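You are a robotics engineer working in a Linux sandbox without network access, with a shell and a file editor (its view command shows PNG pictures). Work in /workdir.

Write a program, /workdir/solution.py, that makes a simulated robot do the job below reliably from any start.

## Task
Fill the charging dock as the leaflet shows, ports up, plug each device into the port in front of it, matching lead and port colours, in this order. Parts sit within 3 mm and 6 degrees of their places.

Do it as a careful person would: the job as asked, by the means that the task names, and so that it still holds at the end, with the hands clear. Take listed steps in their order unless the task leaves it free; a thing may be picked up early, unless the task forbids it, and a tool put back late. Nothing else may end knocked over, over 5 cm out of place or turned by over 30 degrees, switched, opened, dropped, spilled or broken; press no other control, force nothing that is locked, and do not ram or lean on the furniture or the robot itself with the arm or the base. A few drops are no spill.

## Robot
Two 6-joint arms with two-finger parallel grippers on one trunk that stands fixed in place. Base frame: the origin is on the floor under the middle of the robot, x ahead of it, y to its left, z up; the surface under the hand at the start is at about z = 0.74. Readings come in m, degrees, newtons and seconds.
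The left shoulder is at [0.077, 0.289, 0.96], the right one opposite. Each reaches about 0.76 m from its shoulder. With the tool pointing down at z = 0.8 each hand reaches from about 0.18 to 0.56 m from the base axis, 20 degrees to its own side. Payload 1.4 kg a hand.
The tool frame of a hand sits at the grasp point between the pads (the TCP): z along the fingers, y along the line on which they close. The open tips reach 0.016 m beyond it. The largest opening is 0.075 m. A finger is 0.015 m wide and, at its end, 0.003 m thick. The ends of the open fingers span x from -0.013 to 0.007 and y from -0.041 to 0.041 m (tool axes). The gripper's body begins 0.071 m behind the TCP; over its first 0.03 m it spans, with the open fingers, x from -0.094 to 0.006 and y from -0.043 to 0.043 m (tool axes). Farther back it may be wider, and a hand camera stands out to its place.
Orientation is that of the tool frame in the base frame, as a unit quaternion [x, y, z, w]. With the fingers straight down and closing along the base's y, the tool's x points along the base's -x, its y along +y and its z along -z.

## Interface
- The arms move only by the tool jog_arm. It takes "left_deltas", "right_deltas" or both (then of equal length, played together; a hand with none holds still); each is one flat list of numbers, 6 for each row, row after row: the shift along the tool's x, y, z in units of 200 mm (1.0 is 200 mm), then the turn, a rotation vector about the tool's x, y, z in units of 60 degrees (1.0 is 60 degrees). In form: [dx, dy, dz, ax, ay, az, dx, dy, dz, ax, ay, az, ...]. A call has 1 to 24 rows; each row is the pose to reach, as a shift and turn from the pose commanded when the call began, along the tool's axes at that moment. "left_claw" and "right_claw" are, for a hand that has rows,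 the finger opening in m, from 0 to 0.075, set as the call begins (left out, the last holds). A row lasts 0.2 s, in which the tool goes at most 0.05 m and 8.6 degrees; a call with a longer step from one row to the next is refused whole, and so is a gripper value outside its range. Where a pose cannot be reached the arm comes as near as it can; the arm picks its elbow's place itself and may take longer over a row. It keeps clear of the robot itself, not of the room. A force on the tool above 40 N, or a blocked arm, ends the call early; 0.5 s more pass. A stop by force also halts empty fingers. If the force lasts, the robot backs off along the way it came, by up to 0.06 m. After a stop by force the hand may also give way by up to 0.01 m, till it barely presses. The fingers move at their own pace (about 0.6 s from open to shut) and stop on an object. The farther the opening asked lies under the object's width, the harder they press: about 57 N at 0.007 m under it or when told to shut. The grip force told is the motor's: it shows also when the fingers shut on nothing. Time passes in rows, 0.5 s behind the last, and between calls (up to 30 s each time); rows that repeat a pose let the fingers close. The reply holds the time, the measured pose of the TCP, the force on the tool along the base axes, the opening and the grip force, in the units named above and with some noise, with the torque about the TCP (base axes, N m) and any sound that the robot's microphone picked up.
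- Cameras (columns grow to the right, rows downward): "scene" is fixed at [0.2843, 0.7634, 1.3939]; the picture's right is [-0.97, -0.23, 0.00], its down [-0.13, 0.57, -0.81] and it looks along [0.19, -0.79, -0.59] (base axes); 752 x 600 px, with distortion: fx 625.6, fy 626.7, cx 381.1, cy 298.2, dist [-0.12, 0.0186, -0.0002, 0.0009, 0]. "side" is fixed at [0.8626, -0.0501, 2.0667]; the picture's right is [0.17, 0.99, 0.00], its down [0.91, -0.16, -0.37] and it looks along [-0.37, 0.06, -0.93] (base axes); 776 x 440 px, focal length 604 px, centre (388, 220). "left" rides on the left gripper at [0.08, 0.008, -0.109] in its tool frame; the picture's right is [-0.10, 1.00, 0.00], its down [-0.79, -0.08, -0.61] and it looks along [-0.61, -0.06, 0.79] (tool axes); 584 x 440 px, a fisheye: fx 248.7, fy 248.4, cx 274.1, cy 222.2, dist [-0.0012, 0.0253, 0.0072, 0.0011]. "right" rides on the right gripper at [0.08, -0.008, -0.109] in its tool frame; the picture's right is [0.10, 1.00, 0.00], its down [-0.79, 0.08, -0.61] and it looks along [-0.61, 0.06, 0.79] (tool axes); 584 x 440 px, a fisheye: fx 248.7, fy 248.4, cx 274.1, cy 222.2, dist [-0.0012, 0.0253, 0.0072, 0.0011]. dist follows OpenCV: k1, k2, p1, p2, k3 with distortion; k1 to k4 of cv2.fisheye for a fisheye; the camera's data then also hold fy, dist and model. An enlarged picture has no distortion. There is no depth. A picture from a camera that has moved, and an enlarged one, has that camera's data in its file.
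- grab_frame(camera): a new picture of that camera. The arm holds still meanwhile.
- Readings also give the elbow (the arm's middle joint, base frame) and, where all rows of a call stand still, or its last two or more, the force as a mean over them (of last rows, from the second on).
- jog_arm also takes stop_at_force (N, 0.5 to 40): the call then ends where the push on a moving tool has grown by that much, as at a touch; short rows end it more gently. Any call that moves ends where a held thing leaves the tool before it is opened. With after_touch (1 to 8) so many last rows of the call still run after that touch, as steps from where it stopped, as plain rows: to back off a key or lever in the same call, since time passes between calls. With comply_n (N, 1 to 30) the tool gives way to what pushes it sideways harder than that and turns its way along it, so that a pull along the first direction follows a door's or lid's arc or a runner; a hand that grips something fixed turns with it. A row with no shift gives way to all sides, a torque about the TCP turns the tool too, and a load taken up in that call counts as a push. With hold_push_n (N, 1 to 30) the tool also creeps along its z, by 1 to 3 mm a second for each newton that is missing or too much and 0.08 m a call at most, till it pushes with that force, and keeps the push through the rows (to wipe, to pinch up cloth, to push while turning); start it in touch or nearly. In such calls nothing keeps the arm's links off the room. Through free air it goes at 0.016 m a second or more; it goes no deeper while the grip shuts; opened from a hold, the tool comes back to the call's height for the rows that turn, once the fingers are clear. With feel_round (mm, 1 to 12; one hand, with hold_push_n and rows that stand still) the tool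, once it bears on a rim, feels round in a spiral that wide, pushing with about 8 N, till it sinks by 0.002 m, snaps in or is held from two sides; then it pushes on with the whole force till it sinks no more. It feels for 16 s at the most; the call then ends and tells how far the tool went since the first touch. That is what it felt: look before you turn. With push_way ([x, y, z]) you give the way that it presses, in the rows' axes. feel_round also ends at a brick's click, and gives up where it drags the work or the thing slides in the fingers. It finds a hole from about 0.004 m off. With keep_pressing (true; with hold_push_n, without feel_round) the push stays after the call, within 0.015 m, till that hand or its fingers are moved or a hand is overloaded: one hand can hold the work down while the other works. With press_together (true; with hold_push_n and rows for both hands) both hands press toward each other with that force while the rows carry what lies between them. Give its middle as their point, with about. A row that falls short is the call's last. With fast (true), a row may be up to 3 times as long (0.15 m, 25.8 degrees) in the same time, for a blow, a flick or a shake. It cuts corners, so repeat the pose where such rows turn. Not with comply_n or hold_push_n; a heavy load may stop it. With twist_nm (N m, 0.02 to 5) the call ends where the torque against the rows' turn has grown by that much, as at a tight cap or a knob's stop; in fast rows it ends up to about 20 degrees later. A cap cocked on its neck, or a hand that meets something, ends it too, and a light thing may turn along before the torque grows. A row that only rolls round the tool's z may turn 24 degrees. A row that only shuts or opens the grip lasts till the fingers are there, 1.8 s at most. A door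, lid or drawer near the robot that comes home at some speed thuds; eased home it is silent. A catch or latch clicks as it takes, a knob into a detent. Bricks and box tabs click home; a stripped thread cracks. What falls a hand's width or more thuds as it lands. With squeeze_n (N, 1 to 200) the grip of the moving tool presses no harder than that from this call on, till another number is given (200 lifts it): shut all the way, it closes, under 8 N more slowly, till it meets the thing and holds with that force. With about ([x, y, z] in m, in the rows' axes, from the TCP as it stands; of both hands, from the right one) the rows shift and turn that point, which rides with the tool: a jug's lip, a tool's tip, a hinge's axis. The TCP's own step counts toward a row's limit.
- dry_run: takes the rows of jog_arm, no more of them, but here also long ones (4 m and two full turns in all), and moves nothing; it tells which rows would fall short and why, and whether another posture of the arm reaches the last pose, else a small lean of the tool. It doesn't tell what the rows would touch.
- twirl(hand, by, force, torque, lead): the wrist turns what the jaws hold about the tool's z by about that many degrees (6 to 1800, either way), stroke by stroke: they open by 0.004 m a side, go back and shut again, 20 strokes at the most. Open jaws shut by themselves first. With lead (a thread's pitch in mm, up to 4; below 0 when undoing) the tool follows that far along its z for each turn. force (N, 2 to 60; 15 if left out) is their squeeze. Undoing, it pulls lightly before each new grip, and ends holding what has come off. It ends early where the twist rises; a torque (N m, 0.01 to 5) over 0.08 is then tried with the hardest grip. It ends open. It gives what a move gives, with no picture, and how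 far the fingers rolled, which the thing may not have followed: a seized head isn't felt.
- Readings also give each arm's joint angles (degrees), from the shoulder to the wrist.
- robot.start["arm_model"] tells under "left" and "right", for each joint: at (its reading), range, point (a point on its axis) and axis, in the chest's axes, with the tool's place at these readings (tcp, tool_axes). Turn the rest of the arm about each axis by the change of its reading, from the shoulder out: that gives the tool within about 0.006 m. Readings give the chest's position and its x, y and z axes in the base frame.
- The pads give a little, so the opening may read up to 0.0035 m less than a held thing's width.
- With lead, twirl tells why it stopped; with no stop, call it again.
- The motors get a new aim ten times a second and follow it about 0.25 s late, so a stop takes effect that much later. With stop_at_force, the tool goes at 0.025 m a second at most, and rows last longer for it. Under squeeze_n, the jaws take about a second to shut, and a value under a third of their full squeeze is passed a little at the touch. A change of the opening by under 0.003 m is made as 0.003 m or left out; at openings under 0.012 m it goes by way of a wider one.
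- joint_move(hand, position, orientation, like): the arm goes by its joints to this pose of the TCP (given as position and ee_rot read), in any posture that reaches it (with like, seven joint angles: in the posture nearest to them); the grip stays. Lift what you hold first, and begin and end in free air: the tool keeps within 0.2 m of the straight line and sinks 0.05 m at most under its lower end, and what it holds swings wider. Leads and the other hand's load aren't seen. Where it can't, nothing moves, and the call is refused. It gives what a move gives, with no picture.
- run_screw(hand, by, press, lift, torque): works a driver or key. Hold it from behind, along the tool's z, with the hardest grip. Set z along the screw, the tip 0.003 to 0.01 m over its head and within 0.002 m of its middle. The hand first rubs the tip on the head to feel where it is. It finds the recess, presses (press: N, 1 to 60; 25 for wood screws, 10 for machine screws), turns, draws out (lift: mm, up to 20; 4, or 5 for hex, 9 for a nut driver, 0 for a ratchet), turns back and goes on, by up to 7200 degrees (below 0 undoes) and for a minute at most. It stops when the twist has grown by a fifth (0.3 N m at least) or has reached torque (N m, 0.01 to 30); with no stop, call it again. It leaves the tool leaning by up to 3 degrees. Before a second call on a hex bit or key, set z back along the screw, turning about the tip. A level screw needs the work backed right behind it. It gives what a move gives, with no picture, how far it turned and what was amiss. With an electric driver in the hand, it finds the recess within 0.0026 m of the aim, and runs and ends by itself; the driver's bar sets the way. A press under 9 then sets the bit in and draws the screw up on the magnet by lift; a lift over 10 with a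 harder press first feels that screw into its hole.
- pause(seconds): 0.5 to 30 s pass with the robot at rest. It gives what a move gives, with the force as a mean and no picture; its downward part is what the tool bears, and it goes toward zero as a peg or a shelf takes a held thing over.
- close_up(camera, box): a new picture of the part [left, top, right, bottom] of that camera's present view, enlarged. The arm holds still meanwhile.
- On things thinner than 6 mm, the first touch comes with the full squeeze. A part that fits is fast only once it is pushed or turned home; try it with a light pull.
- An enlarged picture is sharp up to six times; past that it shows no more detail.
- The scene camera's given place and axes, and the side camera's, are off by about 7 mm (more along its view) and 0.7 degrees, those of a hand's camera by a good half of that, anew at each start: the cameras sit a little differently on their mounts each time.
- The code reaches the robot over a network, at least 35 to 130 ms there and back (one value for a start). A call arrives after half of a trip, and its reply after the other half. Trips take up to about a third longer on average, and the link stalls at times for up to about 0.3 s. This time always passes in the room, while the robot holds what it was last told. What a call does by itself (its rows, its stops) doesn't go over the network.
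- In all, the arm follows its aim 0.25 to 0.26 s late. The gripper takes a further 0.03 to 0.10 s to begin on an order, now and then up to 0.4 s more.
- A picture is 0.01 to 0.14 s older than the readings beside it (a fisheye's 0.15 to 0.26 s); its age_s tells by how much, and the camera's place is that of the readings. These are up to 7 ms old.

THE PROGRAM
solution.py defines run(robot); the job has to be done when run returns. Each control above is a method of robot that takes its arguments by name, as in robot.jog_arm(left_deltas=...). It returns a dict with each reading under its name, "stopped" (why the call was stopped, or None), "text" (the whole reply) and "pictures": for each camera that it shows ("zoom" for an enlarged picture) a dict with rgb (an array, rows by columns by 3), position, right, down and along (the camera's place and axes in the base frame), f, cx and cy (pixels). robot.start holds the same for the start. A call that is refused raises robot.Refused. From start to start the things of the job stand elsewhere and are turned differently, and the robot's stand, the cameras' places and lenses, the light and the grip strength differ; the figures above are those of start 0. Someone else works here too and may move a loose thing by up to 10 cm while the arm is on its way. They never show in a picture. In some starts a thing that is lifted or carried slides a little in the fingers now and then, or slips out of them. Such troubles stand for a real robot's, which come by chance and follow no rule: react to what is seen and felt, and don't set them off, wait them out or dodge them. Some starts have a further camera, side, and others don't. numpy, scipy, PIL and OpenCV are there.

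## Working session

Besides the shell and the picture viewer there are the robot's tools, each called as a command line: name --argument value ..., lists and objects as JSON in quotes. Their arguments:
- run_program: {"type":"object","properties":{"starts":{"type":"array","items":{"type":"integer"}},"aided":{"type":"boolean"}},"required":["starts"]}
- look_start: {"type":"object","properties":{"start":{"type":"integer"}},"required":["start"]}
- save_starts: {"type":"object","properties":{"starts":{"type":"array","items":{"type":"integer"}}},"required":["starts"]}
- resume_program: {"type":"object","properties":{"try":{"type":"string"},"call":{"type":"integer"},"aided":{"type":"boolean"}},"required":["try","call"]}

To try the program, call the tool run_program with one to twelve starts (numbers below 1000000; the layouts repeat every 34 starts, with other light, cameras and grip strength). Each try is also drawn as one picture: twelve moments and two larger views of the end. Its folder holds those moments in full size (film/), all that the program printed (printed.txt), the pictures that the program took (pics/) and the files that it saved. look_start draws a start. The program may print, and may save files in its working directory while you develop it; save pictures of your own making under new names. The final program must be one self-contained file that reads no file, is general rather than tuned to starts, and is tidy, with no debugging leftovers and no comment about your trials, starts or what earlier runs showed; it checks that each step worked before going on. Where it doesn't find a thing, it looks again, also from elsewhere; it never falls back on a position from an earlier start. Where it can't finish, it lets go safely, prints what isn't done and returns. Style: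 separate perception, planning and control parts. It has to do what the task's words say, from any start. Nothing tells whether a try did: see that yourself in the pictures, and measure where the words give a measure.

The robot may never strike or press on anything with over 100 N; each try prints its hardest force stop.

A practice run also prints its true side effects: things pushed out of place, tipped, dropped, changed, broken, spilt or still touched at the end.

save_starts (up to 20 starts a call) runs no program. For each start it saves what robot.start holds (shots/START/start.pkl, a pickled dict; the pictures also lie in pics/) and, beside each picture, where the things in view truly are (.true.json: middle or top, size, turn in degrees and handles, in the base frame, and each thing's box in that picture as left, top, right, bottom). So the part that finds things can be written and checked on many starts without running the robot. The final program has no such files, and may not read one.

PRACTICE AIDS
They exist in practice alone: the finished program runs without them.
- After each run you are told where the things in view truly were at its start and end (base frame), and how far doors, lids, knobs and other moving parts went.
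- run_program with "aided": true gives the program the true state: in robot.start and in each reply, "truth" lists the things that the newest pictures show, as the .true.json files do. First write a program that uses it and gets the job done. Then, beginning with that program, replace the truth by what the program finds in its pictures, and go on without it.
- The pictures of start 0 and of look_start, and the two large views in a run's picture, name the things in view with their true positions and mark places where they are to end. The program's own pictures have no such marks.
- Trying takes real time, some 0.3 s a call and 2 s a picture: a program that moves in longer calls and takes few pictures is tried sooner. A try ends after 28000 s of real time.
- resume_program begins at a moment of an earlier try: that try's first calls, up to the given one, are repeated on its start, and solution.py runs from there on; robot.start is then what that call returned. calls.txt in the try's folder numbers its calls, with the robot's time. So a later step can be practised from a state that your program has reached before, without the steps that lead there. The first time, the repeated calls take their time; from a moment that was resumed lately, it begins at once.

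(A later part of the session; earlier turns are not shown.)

View /workdir/pics/a.png

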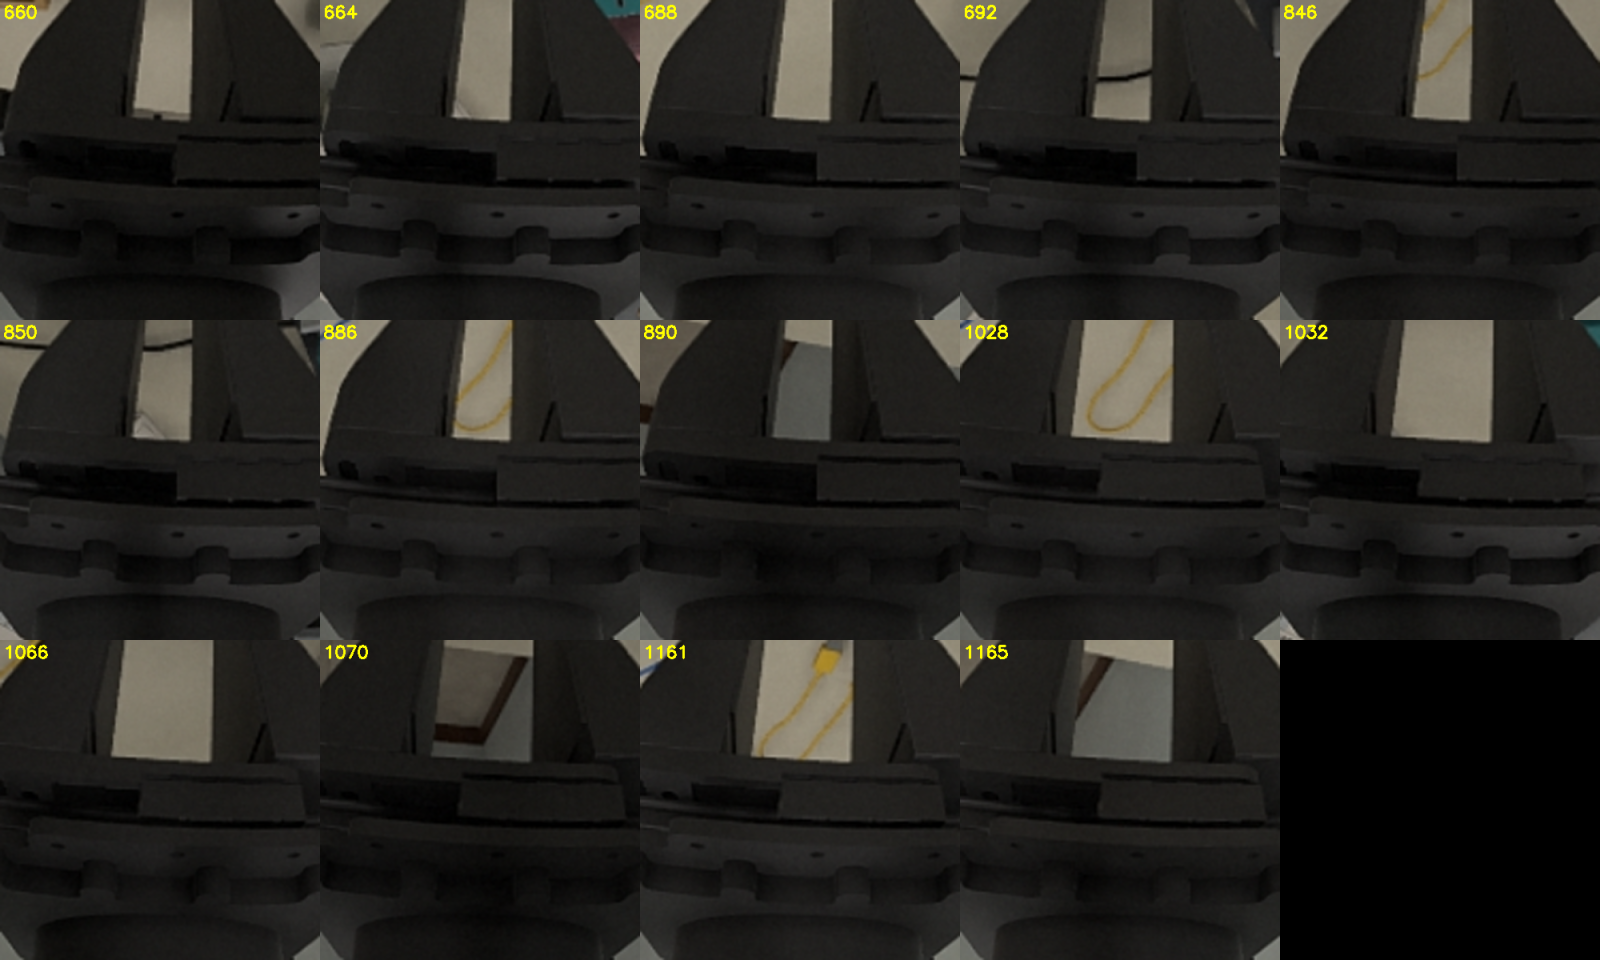

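```bash
cd /workdir && wc -l src/*.py && cat src/70_arm.py
```

```text
   174 src/00_head.py
   139 src/10_parts.py
   297 src/20_view.py
    55 src/30_dock.py
    15 src/32_fingers.py
   136 src/34_search.py
    93 src/36_fit.py
    59 src/38_leads.py
   292 src/40_scene.py
    82 src/50_kin.py
    93 src/52_calib.py
   169 src/54_plan.py
   225 src/56_grip.py
   134 src/58_places.py
   153 src/70_arm.py
   468 src/72_eyes.py
   412 src/80_hands.py
   261 src/90_job.py
  3257 total


# ======================================================================
# Control: one arm
# ======================================================================

ROW_UNITS = np.r_[[0.2] * 3, [np.radians(60)] * 3]


class Arm:
    """Moves one arm to true poses and takes pictures with its camera.

    `offset` is what the calibration was last seen to miss; it fades as the hand goes elsewhere.
    """

    MOST_TRIM, NEGLIGIBLE = spreads(5, 1.5), spreads(0, 0.3)

    def __init__(self, robot, name, chain):
        self.robot, self.name, self.chain = robot, name, chain
        self.lens = View(robot.start["pictures"][name])
        self.calibration = Calibration(chain, inverse(chain.tool) @ self.lens.told)
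        self.planner = Planner(chain, self.calibration)
        self.table = self.lens.table
        self.partner, self.heard = None, set()
        self.take(robot.start)
        self.command = self.reading
        self.load = NO_LOAD
        self.offset, self.trim = np.zeros(6), np.zeros(6)

    def take(self, reply):
        rotation = Rotation.from_quat(reply[f"{self.name}_ee_rot"]).as_matrix()
        self.reading = pose(reply[f"{self.name}_position"], rotation)
        self.opening = float(np.clip(reply[f"{self.name}_width"], 0, WIDE_OPEN))
        self.force, self.squeeze = np.array(reply[f"{self.name}_ft_force"]), reply[f"{self.name}_finger_force"]
        self.heard |= {sound for sound in ("snap", "pop") if sound in str(reply.get("heard"))}

    @property
    def tool(self):
        """Where the tool truly is."""
        return nudged(self.calibration.true_tool(self.reading), self.offset)

    @property
    def aim(self):
        """Where the tool would be if nothing held it back."""
        return nudged(self.calibration.true_tool(self.command), self.offset)

    def solids(self):
        return self.planner.solids(self.tool, self.opening)

    def play(self, tools, rest=1, claw=None, **options):
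        """Runs through true poses, one a row. Tells whether it got to the end; a hard knock is a setback."""
        tools = np.concatenate([tools] + [tools[-1:]] * rest) @ inverse(nudged(np.eye(4), self.offset))
        readings = self.calibration.reading_for(tools)
        if claw is not None:
            options[f"{self.name}_claw"] = float(np.clip(claw, 0, WIDE_OPEN))
        for rows in np.array_split(readings, -(-len(readings) // 24)):
            deltas = (gap(self.command, rows) / ROW_UNITS).ravel().tolist()
            try:
                reply = self.robot.jog_arm(**{f"{self.name}_deltas": deltas}, **options)
            except self.robot.Refused as refusal:
                raise Setback(f"the {self.name} arm refused a move: {refusal}") from None
            self.take(reply)
            self.command = rows[-1]
            if reply["stopped"] or "out of reach" in reply["text"]:
                self.command = self.reading
                if reply["stopped"] and "as much as was asked" in reply["stopped"]:
                    return False
                raise Setback(f"the {self.name} arm was stopped: {reply['stopped'] or 'out of reach'}")
        return True

    def slide(self, tool, step=12 * MM, **options):
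        """Goes straight to a pose."""
        return self.play(line(self.aim, tool, step), **options)

    def travel(self, tool, solids, pace=1.0):
        """Goes to a pose by a free way."""
        corners = self.planner.route(self.aim, tool, solids + self.partner.solids(), self.opening, self.load)
        legs = [self.planner.sweep(a, b, pace * 42 * MM, pace * 7.5) for a, b in zip(corners, corners[1:])]
        rows = np.concatenate([np.concatenate([leg, leg[-1:]]) for leg in legs])
        distances, angles = apart(self.aim, rows)
        offsets = np.minimum.accumulate(np.exp(-(distances / 0.12) ** 2 - (angles / 45) ** 2))[:, None] * self.offset
        self.offset, self.trim = offsets[-1], np.zeros(6)
        self.play(nudged(rows, self.offset - offsets))
        distance, angle = apart(self.command, self.reading)
        if distance > 4 * MM or angle > 0.8:
            self.command = self.reading
            self.slide(tool)

    def settle(self, tool, swing_degrees=1.0):
        """Goes to a pose close by, rocks the joints' friction off there and makes up for any sag."""
        rocking = ((-1) ** np.arange(9) * np.linspace(1, 0, 9))[:, None] * spreads(0, swing_degrees)
        for _ in range(2):
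            self.play(np.concatenate([line(self.aim, tool, 6 * MM), nudged(tool, rocking)]), rest=0)
            lag = gap(self.command, self.reading)
            if np.all(np.abs(lag) < spreads(1.5, 0.5)):
                return
            trim = np.clip(self.trim + 0.8 * lag, -self.MOST_TRIM, self.MOST_TRIM)
            self.command, self.trim = nudged(self.command, trim - self.trim), trim

    def make_up(self, point=np.eye(4), share=1.0):
        """Adds to the coming moves a share of what a frame on the hand lags behind its aim, but for the last bit of its turn."""
        lag = gap(self.command @ point, self.reading @ point)
        lag -= np.clip(lag, -self.NEGLIGIBLE, self.NEGLIGIBLE)
        self.command = nudged(self.command @ point, lag * share) @ inverse(point)

    def set_fingers(self, opening, **options):
        self.play(self.aim[None], rest=3, claw=opening, **options)

    def reopen(self, opening, solids):
        """Changes the opening of empty fingers, first rising till they have the room."""
        if abs(opening - self.opening) > 3 * MM:
            tools = shifted(self.aim, lattice((0, -0.03), [0], (0, 0.025, 0.05, 0.09)))
            room = np.min([self.planner.clearance(tools, solids, width) for width in np.linspace(self.opening, opening, 7)], 0)
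            best = np.where(self.planner.slack(tools) > 2, np.minimum(room, 7 * MM), -1).argmax()
            if best:
                self.travel(tools[best], solids)
            self.set_fingers(opening)

    def rise(self, solids):
        """Goes up, and a little back if it must, till the hand is well clear."""
        tools = shifted(self.aim, lattice((0, -0.03), [0], np.arange(0, 0.17, 0.02)))
        room = np.minimum(self.planner.clearance(tools, solids, self.opening, self.load), Planner.MARGIN)
        best = np.where(self.planner.slack(tools) > 2, room, -1).argmax()
        if best:
            self.slide(tools[best], 20 * MM)

    def placed(self, view):
        view.frame = self.tool @ self.calibration.mount
        view.blockers = [solid.placed(self.tool) for solid in gripper_solids(self.opening)] + self.partner.solids()
        return view

    def posed(self, picture):
        view = View(picture, self.table)
        self.reading = view.told @ inverse(self.calibration.nominal_mount)
        return self.placed(view)

    def ready(self):
        """The camera as it is now, for telling what it would see."""
        return self.placed(self.lens)

    def trust(self, view):
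        """Takes the hand's pose from a view of its camera that has been set right."""
        self.offset = gap(self.calibration.true_tool(self.reading), view.frame @ inverse(self.calibration.mount))
        self.placed(view)

    def glance(self):
        """A wide picture."""
        return self.posed(self.robot.grab_frame(camera=self.name)["pictures"][self.name])

    def look(self, points, margin=6):
        """A close picture of some points, as far as the camera covers them."""
        box = self.ready().box_around(points, margin)
        return self.posed(self.robot.close_up(camera=self.name, box=box)["pictures"]["zoom"])
```

```bash
cd /workdir && cat src/80_hands.py
```

```text
# ======================================================================
# Control: picking up and putting in
# ======================================================================

TAPS = np.vstack([np.zeros(3), turn(Z, np.array([180, 60, 300, 0, 120, 240])) @ X])
SWAY = np.c_[np.interp(range(19), (-1, 2, 9, 18), (0, 1, 1, 0))] * (turn(Z, 45.0 * np.arange(19)) @ X)
PRESSES = (5, 0), (10, 0), (10, 3.5), (15, 0), (20, 0), (13, 5), (24, 0), (28, 0), (18, 6), (32, 0), (36, 0)


@dataclass
class Hold:
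    """A part in a hand, with the `opening` that the fingers read when the grip was last checked.

    The grip is `sure` once it has been seen from two sides, and `clarity` is how well the part's place showed at the last look.
    A plug may be `caught_in` a socket that it was pressed onto.
    """
    arm: Arm
    part: Part
    grip: Grip
    opening: float
    sure: bool = False
    clarity: float = 0.0
    caught_in: Place = None
    setbacks: int = 0
    watched_from: tuple = ()

    @property
    def frame(self):
        """Where the part is."""
        return self.arm.tool @ inverse(self.grip.tool)

    @property
    def has_turned(self):
        return abs(self.arm.opening - self.opening) > (1.2 if self.part.shape.is_plug else 3.7) * MM

    def seen_at(self, frame):
        self.grip = Grip(inverse(frame) @ self.arm.tool, self.grip.width)
        self.arm.load = replace(self.arm.load, points=apply(inverse(self.grip.tool), self.part.shape.skin()))

    def bearing(self, frame, forces):
        """The aims at which the part stays at a pose and pushes with each of some forces."""
        return self.arm.chain.bearing(frame @ self.grip.tool, frame[:3, 3], forces)


class Hands:
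    """Moves one part at a time, and checks each step by sight and by the arm's readings."""

    def __init__(self, scene, eyes):
        self.scene, self.eyes, self.hold = scene, eyes, None

    def seize(self, arm, part, grip, play):
        """Closes the fingers on a part. Tells False if a close look shows that it needs another grip."""
        self.eyes.call(arm)
        above = lambda height: shifted(part.grip_frame @ grip.tool, height * way_out(part.frame, part.grip_frame @ grip.tool))
        arm.reopen(grip.opening(play), self.scene.obstacles())
        arm.travel(above(STAND_OFF), self.scene.obstacles())
        planned = part.grip_frame
        seen = self.eyes.measure(arm, part)
        if not seen:
            self.eyes.insist(part)
        distance, angle = apart(planned, part.grip_frame)
        if distance > 8 * MM or angle > 8:
            return False
        if not seen:
            self.eyes.call(arm)
            arm.travel(above(STAND_OFF), self.scene.obstacles())
            self.eyes.measure(arm, part)
        arm.slide(above(26 * MM))
        arm.settle(above(0 if part.standing else 4 * MM), 0.6)
        free = arm.force[2]
        for height in () if part.standing else (-3, 0, 2):
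            arm.slide(above(height * MM), 2.5 * MM)
            if arm.force[2] < free + 13:
                break
        grip = grip.closed_at(inverse(part.grip_frame) @ arm.tool)
        arm.set_fingers(0.0)
        print("  gripped", arm.opening * 1000, grip.width * 1000, arm.force)
        if part.is_loose_plug:
            grip = grip.rolls(part.shape, arm.opening)[0]
        if abs(arm.opening - grip.width) > 3.7 * MM:
            self.release(arm, grip.opening(play), part.frame)
            raise Setback(f"the fingers missed the {part.shape.name}")
        self.hold = Hold(arm, part, grip, arm.opening)
        arm.load = Load(apply(inverse(grip.tool), part.shape.skin()))
        return True

    def lift(self):
        arm, part = self.hold.arm, self.hold.part
        if part.shape.is_plug:
            lead = self.scene.lead_of(part)
            lead.stir()
            lead.haunt = lead.port.frame[:3, 3] * (1, 1, 0) + (-0.1, -0.1, TABLE_Z)
            arm.load.tether, arm.load.leash = lead.tether(part), LEASH
        rise = part.depth + 25 * MM
        part.forget()
        arm.slide(shifted(arm.aim, rise * Z), 5 * MM)
        self.examine_hold()

    def check_hold(self):
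        """It is a setback if the held part has left the fingers or turned in them."""
        arm, shape = self.hold.arm, self.hold.part.shape
        if arm.opening < 0.6 * MM:
            arm.load, self.hold = NO_LOAD, None
            arm.set_fingers(PINCH_OPENING)
            raise Setback(f"the {shape.name} slipped out")
        if self.hold.has_turned:
            raise Setback(f"the {shape.name} turned in the fingers")

    def examine_hold(self):
        hold = self.hold
        hold.opening = hold.arm.opening
        self.check_hold()
        if hold.part.shape.is_plug:
            self.eyes.examine(hold)

    def take_stock(self):
        """After a surprise: finds out whether a part is still in the fingers, and how."""
        if self.hold is not None:
            self.hold.setbacks += 1
            self.hold.arm.set_fingers(0.0)
            with contextlib.suppress(Setback):
                self.examine_hold()

    def release(self, arm, opening, frame):
        """Opens the fingers and backs them off a part."""
        arm.set_fingers(opening)
        arm.load, self.hold = NO_LOAD, None
        arm.slide(shifted(arm.aim, STAND_OFF * way_out(frame, arm.aim)), 7 * MM)

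    def hover(self, frame):
        """Brings the held part to a little above a pose, from higher up, so that the joints' friction acts one way."""
        arm, tools = self.hold.arm, shifted(frame @ self.hold.grip.tool, np.c_[[15, 15, 13, 11, 9]] * MM * Z)
        arm.play(np.concatenate([line(arm.aim, tools[0], 6 * MM), tools[1:]]))

    def align(self, place, mouth):
        """Looks at the held part above a pose, and again after a big correction. Tells whether its place was seen."""
        seen = False
        for _ in range(3):
            self.hover(mouth)
            self.check_hold()
            expected = self.hold.frame
            seen = self.eyes.gauge(self.hold, place) or seen
            print("  align", gap(mouth, self.hold.frame) * U)
            if np.all(np.abs(gap(expected, self.hold.frame)) < spreads(4, 3)):
                break
        return seen

    def brush(self, mouth, way):
        """Sweeps the held plug's tip low across its port, from as far as there is room, to push any cord off it."""
        hold, arm = self.hold, self.hold.arm
        low = shifted(mouth @ hold.grip.tool, 1.8 * MM * Z)

        def farthest(distances):
            tools = shifted(low, np.c_[distances] * MM * way)
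            room = arm.planner.clearance(shifted(tools, 4 * MM * Z), self.scene.solids() + arm.partner.solids(), arm.opening)
            return tools[np.argmax((room > MM) & (arm.planner.slack(tools) > 2) | (np.array(distances) == 0))]

        start, end = farthest([-22, -16, -10, 0]), farthest([9, 5, 0])
        corners = arm.aim, shifted(start, 13 * MM * Z), start, end
        arm.play(np.concatenate([line(a, b, 5 * MM) for a, b in zip(corners, corners[1:])]))

    def home_in(self, mouth, place=None, brushing=np.zeros(3)):
        """Brings the held part to just above a pose in small steps that make up for the arm's lag, with a last look at a place."""
        hold = self.hold
        if brushing.any():
            self.brush(mouth, brushing)
        else:
            self.hover(mouth)
        for distance in (5.8, 4.3, 2.8, 1.8, 0.8, 0.3, 0):
            if distance == 1.8 and place is not None:
                self.eyes.gauge(hold, place)
            if distance < 0.8 and np.abs(gap(mouth, hold.frame)[:2]).max() < 0.55 * MM:
                break
            height = 1.2 + (min(distance, 2.3) if brushing.any() else distance)
            hold.arm.make_up(inverse(hold.grip.tool), 0.7)
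            hold.arm.slide(shifted(mouth @ hold.grip.tool, (height * Z + max(distance - 2.5, 0) * brushing) * MM))
            print("  home", gap(mouth, hold.frame) * U, hold.arm.force)

    def tap_in(self, place, mouth, scatter):
        """Dips the held part into the mouth of its place, each time a little elsewhere, till it goes in."""
        hold = self.hold
        for aside in TAPS * scatter:
            self.home_in(shifted(mouth, aside), None if aside.any() else place)
            hold.arm.play(shifted(mouth @ hold.grip.tool, aside + np.c_[[1, 0, -1, -2, -3.5, -5, -6]] * MM * Z))
            print("  tap", aside[:2] * 1000, gap(mouth, hold.frame) * U, hold.arm.force)
            if (hold.frame - mouth)[2, 3] < -3.7 * MM:
                return True
        return False

    def set_down(self, frame):
        """Lowers the held part till it bears, then takes the push off. Tells whether it got all the way down."""
        hold, arm = self.hold, self.hold.arm
        home = frame @ hold.grip.tool
        give = (hold.bearing(frame, -Z) @ inverse(hold.grip.tool) - frame)[:3, 3]
        pushing = shifted(home, -np.c_[[2, 4, 5]] * MM * (0.25 * Z + 0.75 * give / give[2]))
        arm.play(np.concatenate([line(arm.aim, home, 2.5 * MM), pushing]))
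        print("  down", gap(frame, hold.frame) * U, arm.force)
        height = (hold.frame - frame)[2, 3]
        arm.slide(shifted(home, max(height - MM, -3 * MM) * Z))
        return height < 3.5 * MM

    def push(self, frame, since, newtons, sway=0):
        """Brings the held plug's downward push from one force to another, and then adds a side force that goes round.

        Tells what is left of the push: nothing if the arm was stopped.
        """
        forces = -np.c_[np.linspace(since, newtons, max(4, int(abs(newtons - since) / 6) + 2))] * Z
        try:
            self.hold.arm.play(self.hold.bearing(frame, np.vstack([forces, forces[-1] + sway * SWAY]) if sway else forces))
        except Setback as setback:
            print("  STOP", setback)
            return 0
        return newtons

    def press_home(self, mouth, frame):
        """Presses the held plug onto its port, harder and harder, and sways it now and then. Tells whether it is heard to snap in."""
        hold, arm = self.hold, self.hold.arm
        entered, pushed = shifted(mouth, -2.5 * MM * Z), 0
        arm.heard.discard("snap")
        arm.slide(entered @ hold.grip.tool, 1.2 * MM)
        print("  dip", gap(frame, hold.frame) * U, arm.force)
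        for newtons, sway in PRESSES:
            pushed = self.push(entered, pushed, newtons, sway)
            print("  press", newtons, sway, gap(frame, hold.frame) * U, arm.force, arm.heard)
            missed = (hold.frame - frame)[2, 3] < -(6 + 0.5 * newtons) * MM
            if "snap" in arm.heard or missed or np.linalg.norm(arm.force) > 32:
                break
        if "snap" in arm.heard:
            entered, pushed = frame, self.push(frame, pushed, min(newtons + 3, 20))
        self.push(entered, self.push(entered, pushed, pushed / 2), 0)
        print("  down", gap(frame, hold.frame) * U, arm.force, "snap" in arm.heard)
        return "snap" in arm.heard

    def reseat(self, place):
        """Presses the held plug into a port that it stands in already, and leaves it there."""
        frame = min(place.frame @ HALF_TURNS, key=lambda frame: apart(frame, self.hold.frame)[1])
        self.leave(place, frame, self.press_home(frame @ pose(4 * MM * Z), frame))

    def unplug(self):
        """Pulls the held plug, harder and harder, till it is heard to pop out."""
        hold, frame, pushed = self.hold, self.hold.frame, 0
        for newtons in (10, 17, 24, 31):
            pushed = self.push(frame, pushed, -newtons)
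            print("  pull", newtons, gap(frame, hold.frame) * U, hold.arm.force, hold.arm.heard)
            if "pop" in hold.arm.heard:
                hold.arm.heard.discard("pop")
                return self.lift()
        self.push(frame, pushed, 0)
        self.reseat(hold.part.place)
        raise Setback(f"the {hold.part.shape.name} does not come out")

    def hand_over(self, frame, grip):
        """Holds the plug out at a pose, where the other hand takes it in a grip."""
        hold, giver, taker, obstacles = self.hold, self.hold.arm, self.hold.arm.partner, self.scene.obstacles()
        self.eyes.call(giver)
        taker.reopen(grip.opening(TAKING_PLAY), obstacles)
        giver.travel(frame @ hold.grip.tool, obstacles, pace=0.7)
        self.check_hold()
        frame, tool = hold.frame, taker.planner.toward(frame @ grip.tool, hold.frame @ grip.tool)
        taker.travel(tool @ pose(-STAND_OFF * Z), obstacles)
        for distance in (14 * MM, 0):
            frame = self.eyes.spot(hold, frame)
            tool = taker.planner.toward(tool, frame @ grip.tool)
            taker.settle(tool @ pose(-distance * Z), 0.5)
        grip = grip.closed_at(inverse(frame) @ taker.tool)
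        taker.set_fingers(0.0)
        print("  taken", taker.opening * 1000, grip.width * 1000, taker.force)
        if abs(taker.opening - grip.width) > 2.5 * MM:
            self.back_off(taker, grip.opening(TAKING_PLAY))
            raise Setback(f"the {taker.name} hand missed the {hold.part.shape.name}")
        self.hold = Hold(taker, hold.part, grip, taker.opening)
        taker.load, giver.load = giver.load, NO_LOAD
        self.hold.seen_at(self.hold.frame)
        self.back_off(giver, hold.grip.opening(RELEASE_PLAY))
        self.examine_hold()

    def back_off(self, arm, opening):
        arm.set_fingers(opening)
        arm.slide(arm.aim @ pose(-STAND_OFF * Z), 7 * MM)

    def carry(self, mouth):
        """Takes the held part to above a pose."""
        hold, arm = self.hold, self.hold.arm
        self.eyes.call(arm)
        obstacles = self.scene.obstacles(hold.part)
        above = shifted(mouth @ hold.grip.tool, np.c_[[20, 35, 50, 65]] * MM * Z)
        room = arm.planner.rooms(above, obstacles, arm.opening, arm.load)[:, 0]
        room = np.where(arm.planner.slack(above) > 2, np.minimum(room, Planner.MARGIN), -1)
        arm.travel(above[room.argmax()], obstacles, pace=0.7)
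        self.check_hold()

    def plug_in(self, place, mouth, frame):
        """Lines the held plug up and presses it, time after time, till it snaps in. Tells whether it did.

        Later tries brush across the port first, each another way. The first two don't press unless all is in plain sight.
        After a press in vain a device may hang on the plug, till its socket is seen again.
        """
        hold, arm = self.hold, self.hold.arm
        self.eyes.post_watcher(hold, place)
        if not any(self.align(place, shifted(mouth, rise * MM * Z)) for rise in (0, 18)) and not hold.sure:
            return False
        for attempt, brushing in enumerate((0 * X, X, -X, Y, unit(X - Y))):
            self.home_in(mouth, place, brushing * (hold.caught_in is None))
            print("  TRY", attempt, hold.sure, round(hold.clarity, 2), hold.caught_in is not None)
            if attempt > 1 or hold.caught_in or not place.is_socket or (hold.sure and hold.clarity > 0.75):
                if self.press_home(mouth, frame):
                    return True
                hold.sure, hold.caught_in = False, place if place.is_socket and not hold.has_turned else None
            arm.slide(shifted(mouth @ hold.grip.tool, 12 * MM * Z), 5 * MM)
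            self.eyes.post_watcher(hold, place)
            self.align(place, mouth)
        return False

    def slot_in(self, place, mouth, frame):
        """Lines the held part up and lowers it, time after time, till it gets all the way down. Tells whether it did."""
        for scatter in np.linspace(0.9, 2.1, 7) * MM:
            self.align(place, mouth)
            if (not place.depth or self.tap_in(place, mouth, scatter)) and self.set_down(frame):
                return True
        return False

    def put(self, place, frame):
        hold, shape, mouth = self.hold, self.hold.part.shape, frame @ pose(place.depth * Z)
        self.carry(mouth)
        if not (self.plug_in if shape.is_plug else self.slot_in)(place, mouth, frame):
            hold.arm.slide(shifted(mouth @ hold.grip.tool, (12 if hold.caught_in else 20) * MM * Z), 5 * MM)
            raise Setback(f"the {shape.name} does not go in")
        self.leave(place, frame, shape.is_plug)

    def leave(self, place, frame, snapped):
        """Lets go of the held part in its place and, unless it has snapped in, looks whether it stays there."""
        hold, part = self.hold, self.hold.part
        part.frame, part.place, part.snapped = frame, place, snapped
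        self.release(hold.arm, hold.grip.opening(RELEASE_PLAY), frame)
        if not snapped and not self.eyes.measure(hold.arm, part, 2.0):
            self.eyes.insist(part)
        part.snapped = snapped or (part.shape.is_plug and self.eyes.is_home(part))
        if part.sits_in(self.scene.pockets):
            part.frame = frame

    def lay_aside(self, frame):
        """Sets the held part on the table by feel. Where it comes to rest has to be seen anew."""
        hold = self.hold
        self.carry(frame)
        hold.arm.slide(shifted(frame @ hold.grip.tool, -4 * MM * Z), 4 * MM)
        self.release(hold.arm, hold.grip.opening(RELEASE_PLAY), frame)

    def let_down(self):
        """Lowers the held part straight down till it touches something, and lets go of it there."""
        hold = self.hold
        with contextlib.suppress(Setback):
            hold.arm.slide(shifted(hold.arm.aim, (TABLE_Z - hold.arm.tool[2, 3]) * Z), 5 * MM, stop_at_force=10)
        self.release(hold.arm, hold.grip.opening(RELEASE_PLAY), hold.frame)

    def nudge(self, arm, plug, grip, way):
        """Tips a device past upright, with the open fingers around its plug, so that its foot slides under it; then eases it back."""
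        start, end, middle = shifted(plug.frame @ grip.tool, np.c_[[-5, 18, 1]] * MM * way)
        self.eyes.call(arm)
        arm.reopen(grip.opening(CAGE_PLAY), self.scene.obstacles())
        arm.travel(start @ pose(-STAND_OFF * Z), self.scene.obstacles())
        arm.slide(start, 7 * MM)
        arm.slide(end, 2.5 * MM)
        arm.slide(middle, 0.8 * MM)
        arm.slide(middle @ pose(-STAND_OFF * Z), 4 * MM)

    def touch_down(self, arm, tool, opening):
        """Sets the fingertips on the table by feel. Tells how far above the pose the arm then aims."""
        self.eyes.call(arm)
        arm.reopen(opening, self.scene.obstacles())
        arm.travel(shifted(tool, STAND_OFF * Z), self.scene.obstacles())
        arm.slide(shifted(tool, 18 * MM * Z), 6 * MM)
        for height in (13, 9):
            arm.make_up()
            arm.slide(shifted(tool, height * MM * Z), 3 * MM)
        free = arm.force[2]
        for height in range(1, -16, -3):
            arm.slide(shifted(tool, height * MM * Z), 3 * MM)
            print("  touch", height, (arm.tool - tool)[:3, 3] * 1000, arm.force, free)
            if arm.force[2] > free + 6:
                break
        return height * MM

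    def rake(self, arm, lead, stroke):
        """Draws a cord closer with the shut fingers."""
        height = self.touch_down(arm, stroke[0], 0.0)
        lead.stir()
        arm.play(shifted(stroke, (height + MM) * Z))
        arm.slide(shifted(stroke[-1], STAND_OFF * Z))

    def tug(self, arm, lead, pinch, lifted, load, laying):
        """Lifts a lead by its cord and lays it down elsewhere."""
        self.touch_down(arm, pinch, PINCH_OPENING)
        lead.stir()
        lead.tugs += 1
        arm.set_fingers(PINCH_WIDTH, squeeze_n=20)
        print("  pinched", arm.opening * 1000, arm.squeeze)
        try:
            arm.slide(shifted(pinch, 0.02 * Z), 5 * MM)
            print("  lifted", arm.opening * 1000, arm.squeeze)
            if arm.squeeze < 3:
                raise Setback(f"the fingers missed the {lead.colour} lead")
            arm.load, lead.haunt = load, lead.waiting_spot - 0.02 * lead.outward
            arm.slide(lifted)
            arm.travel(laying[0], self.scene.obstacles(), pace=0.5)
            arm.play(np.concatenate([laying[[0] * 6], laying]))
            print("  laid", arm.opening * 1000, arm.squeeze)
        finally:
            arm.load = NO_LOAD
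            arm.set_fingers(PINCH_OPENING, squeeze_n=200)
            arm.slide(shifted(arm.aim, STAND_OFF * Z))
```

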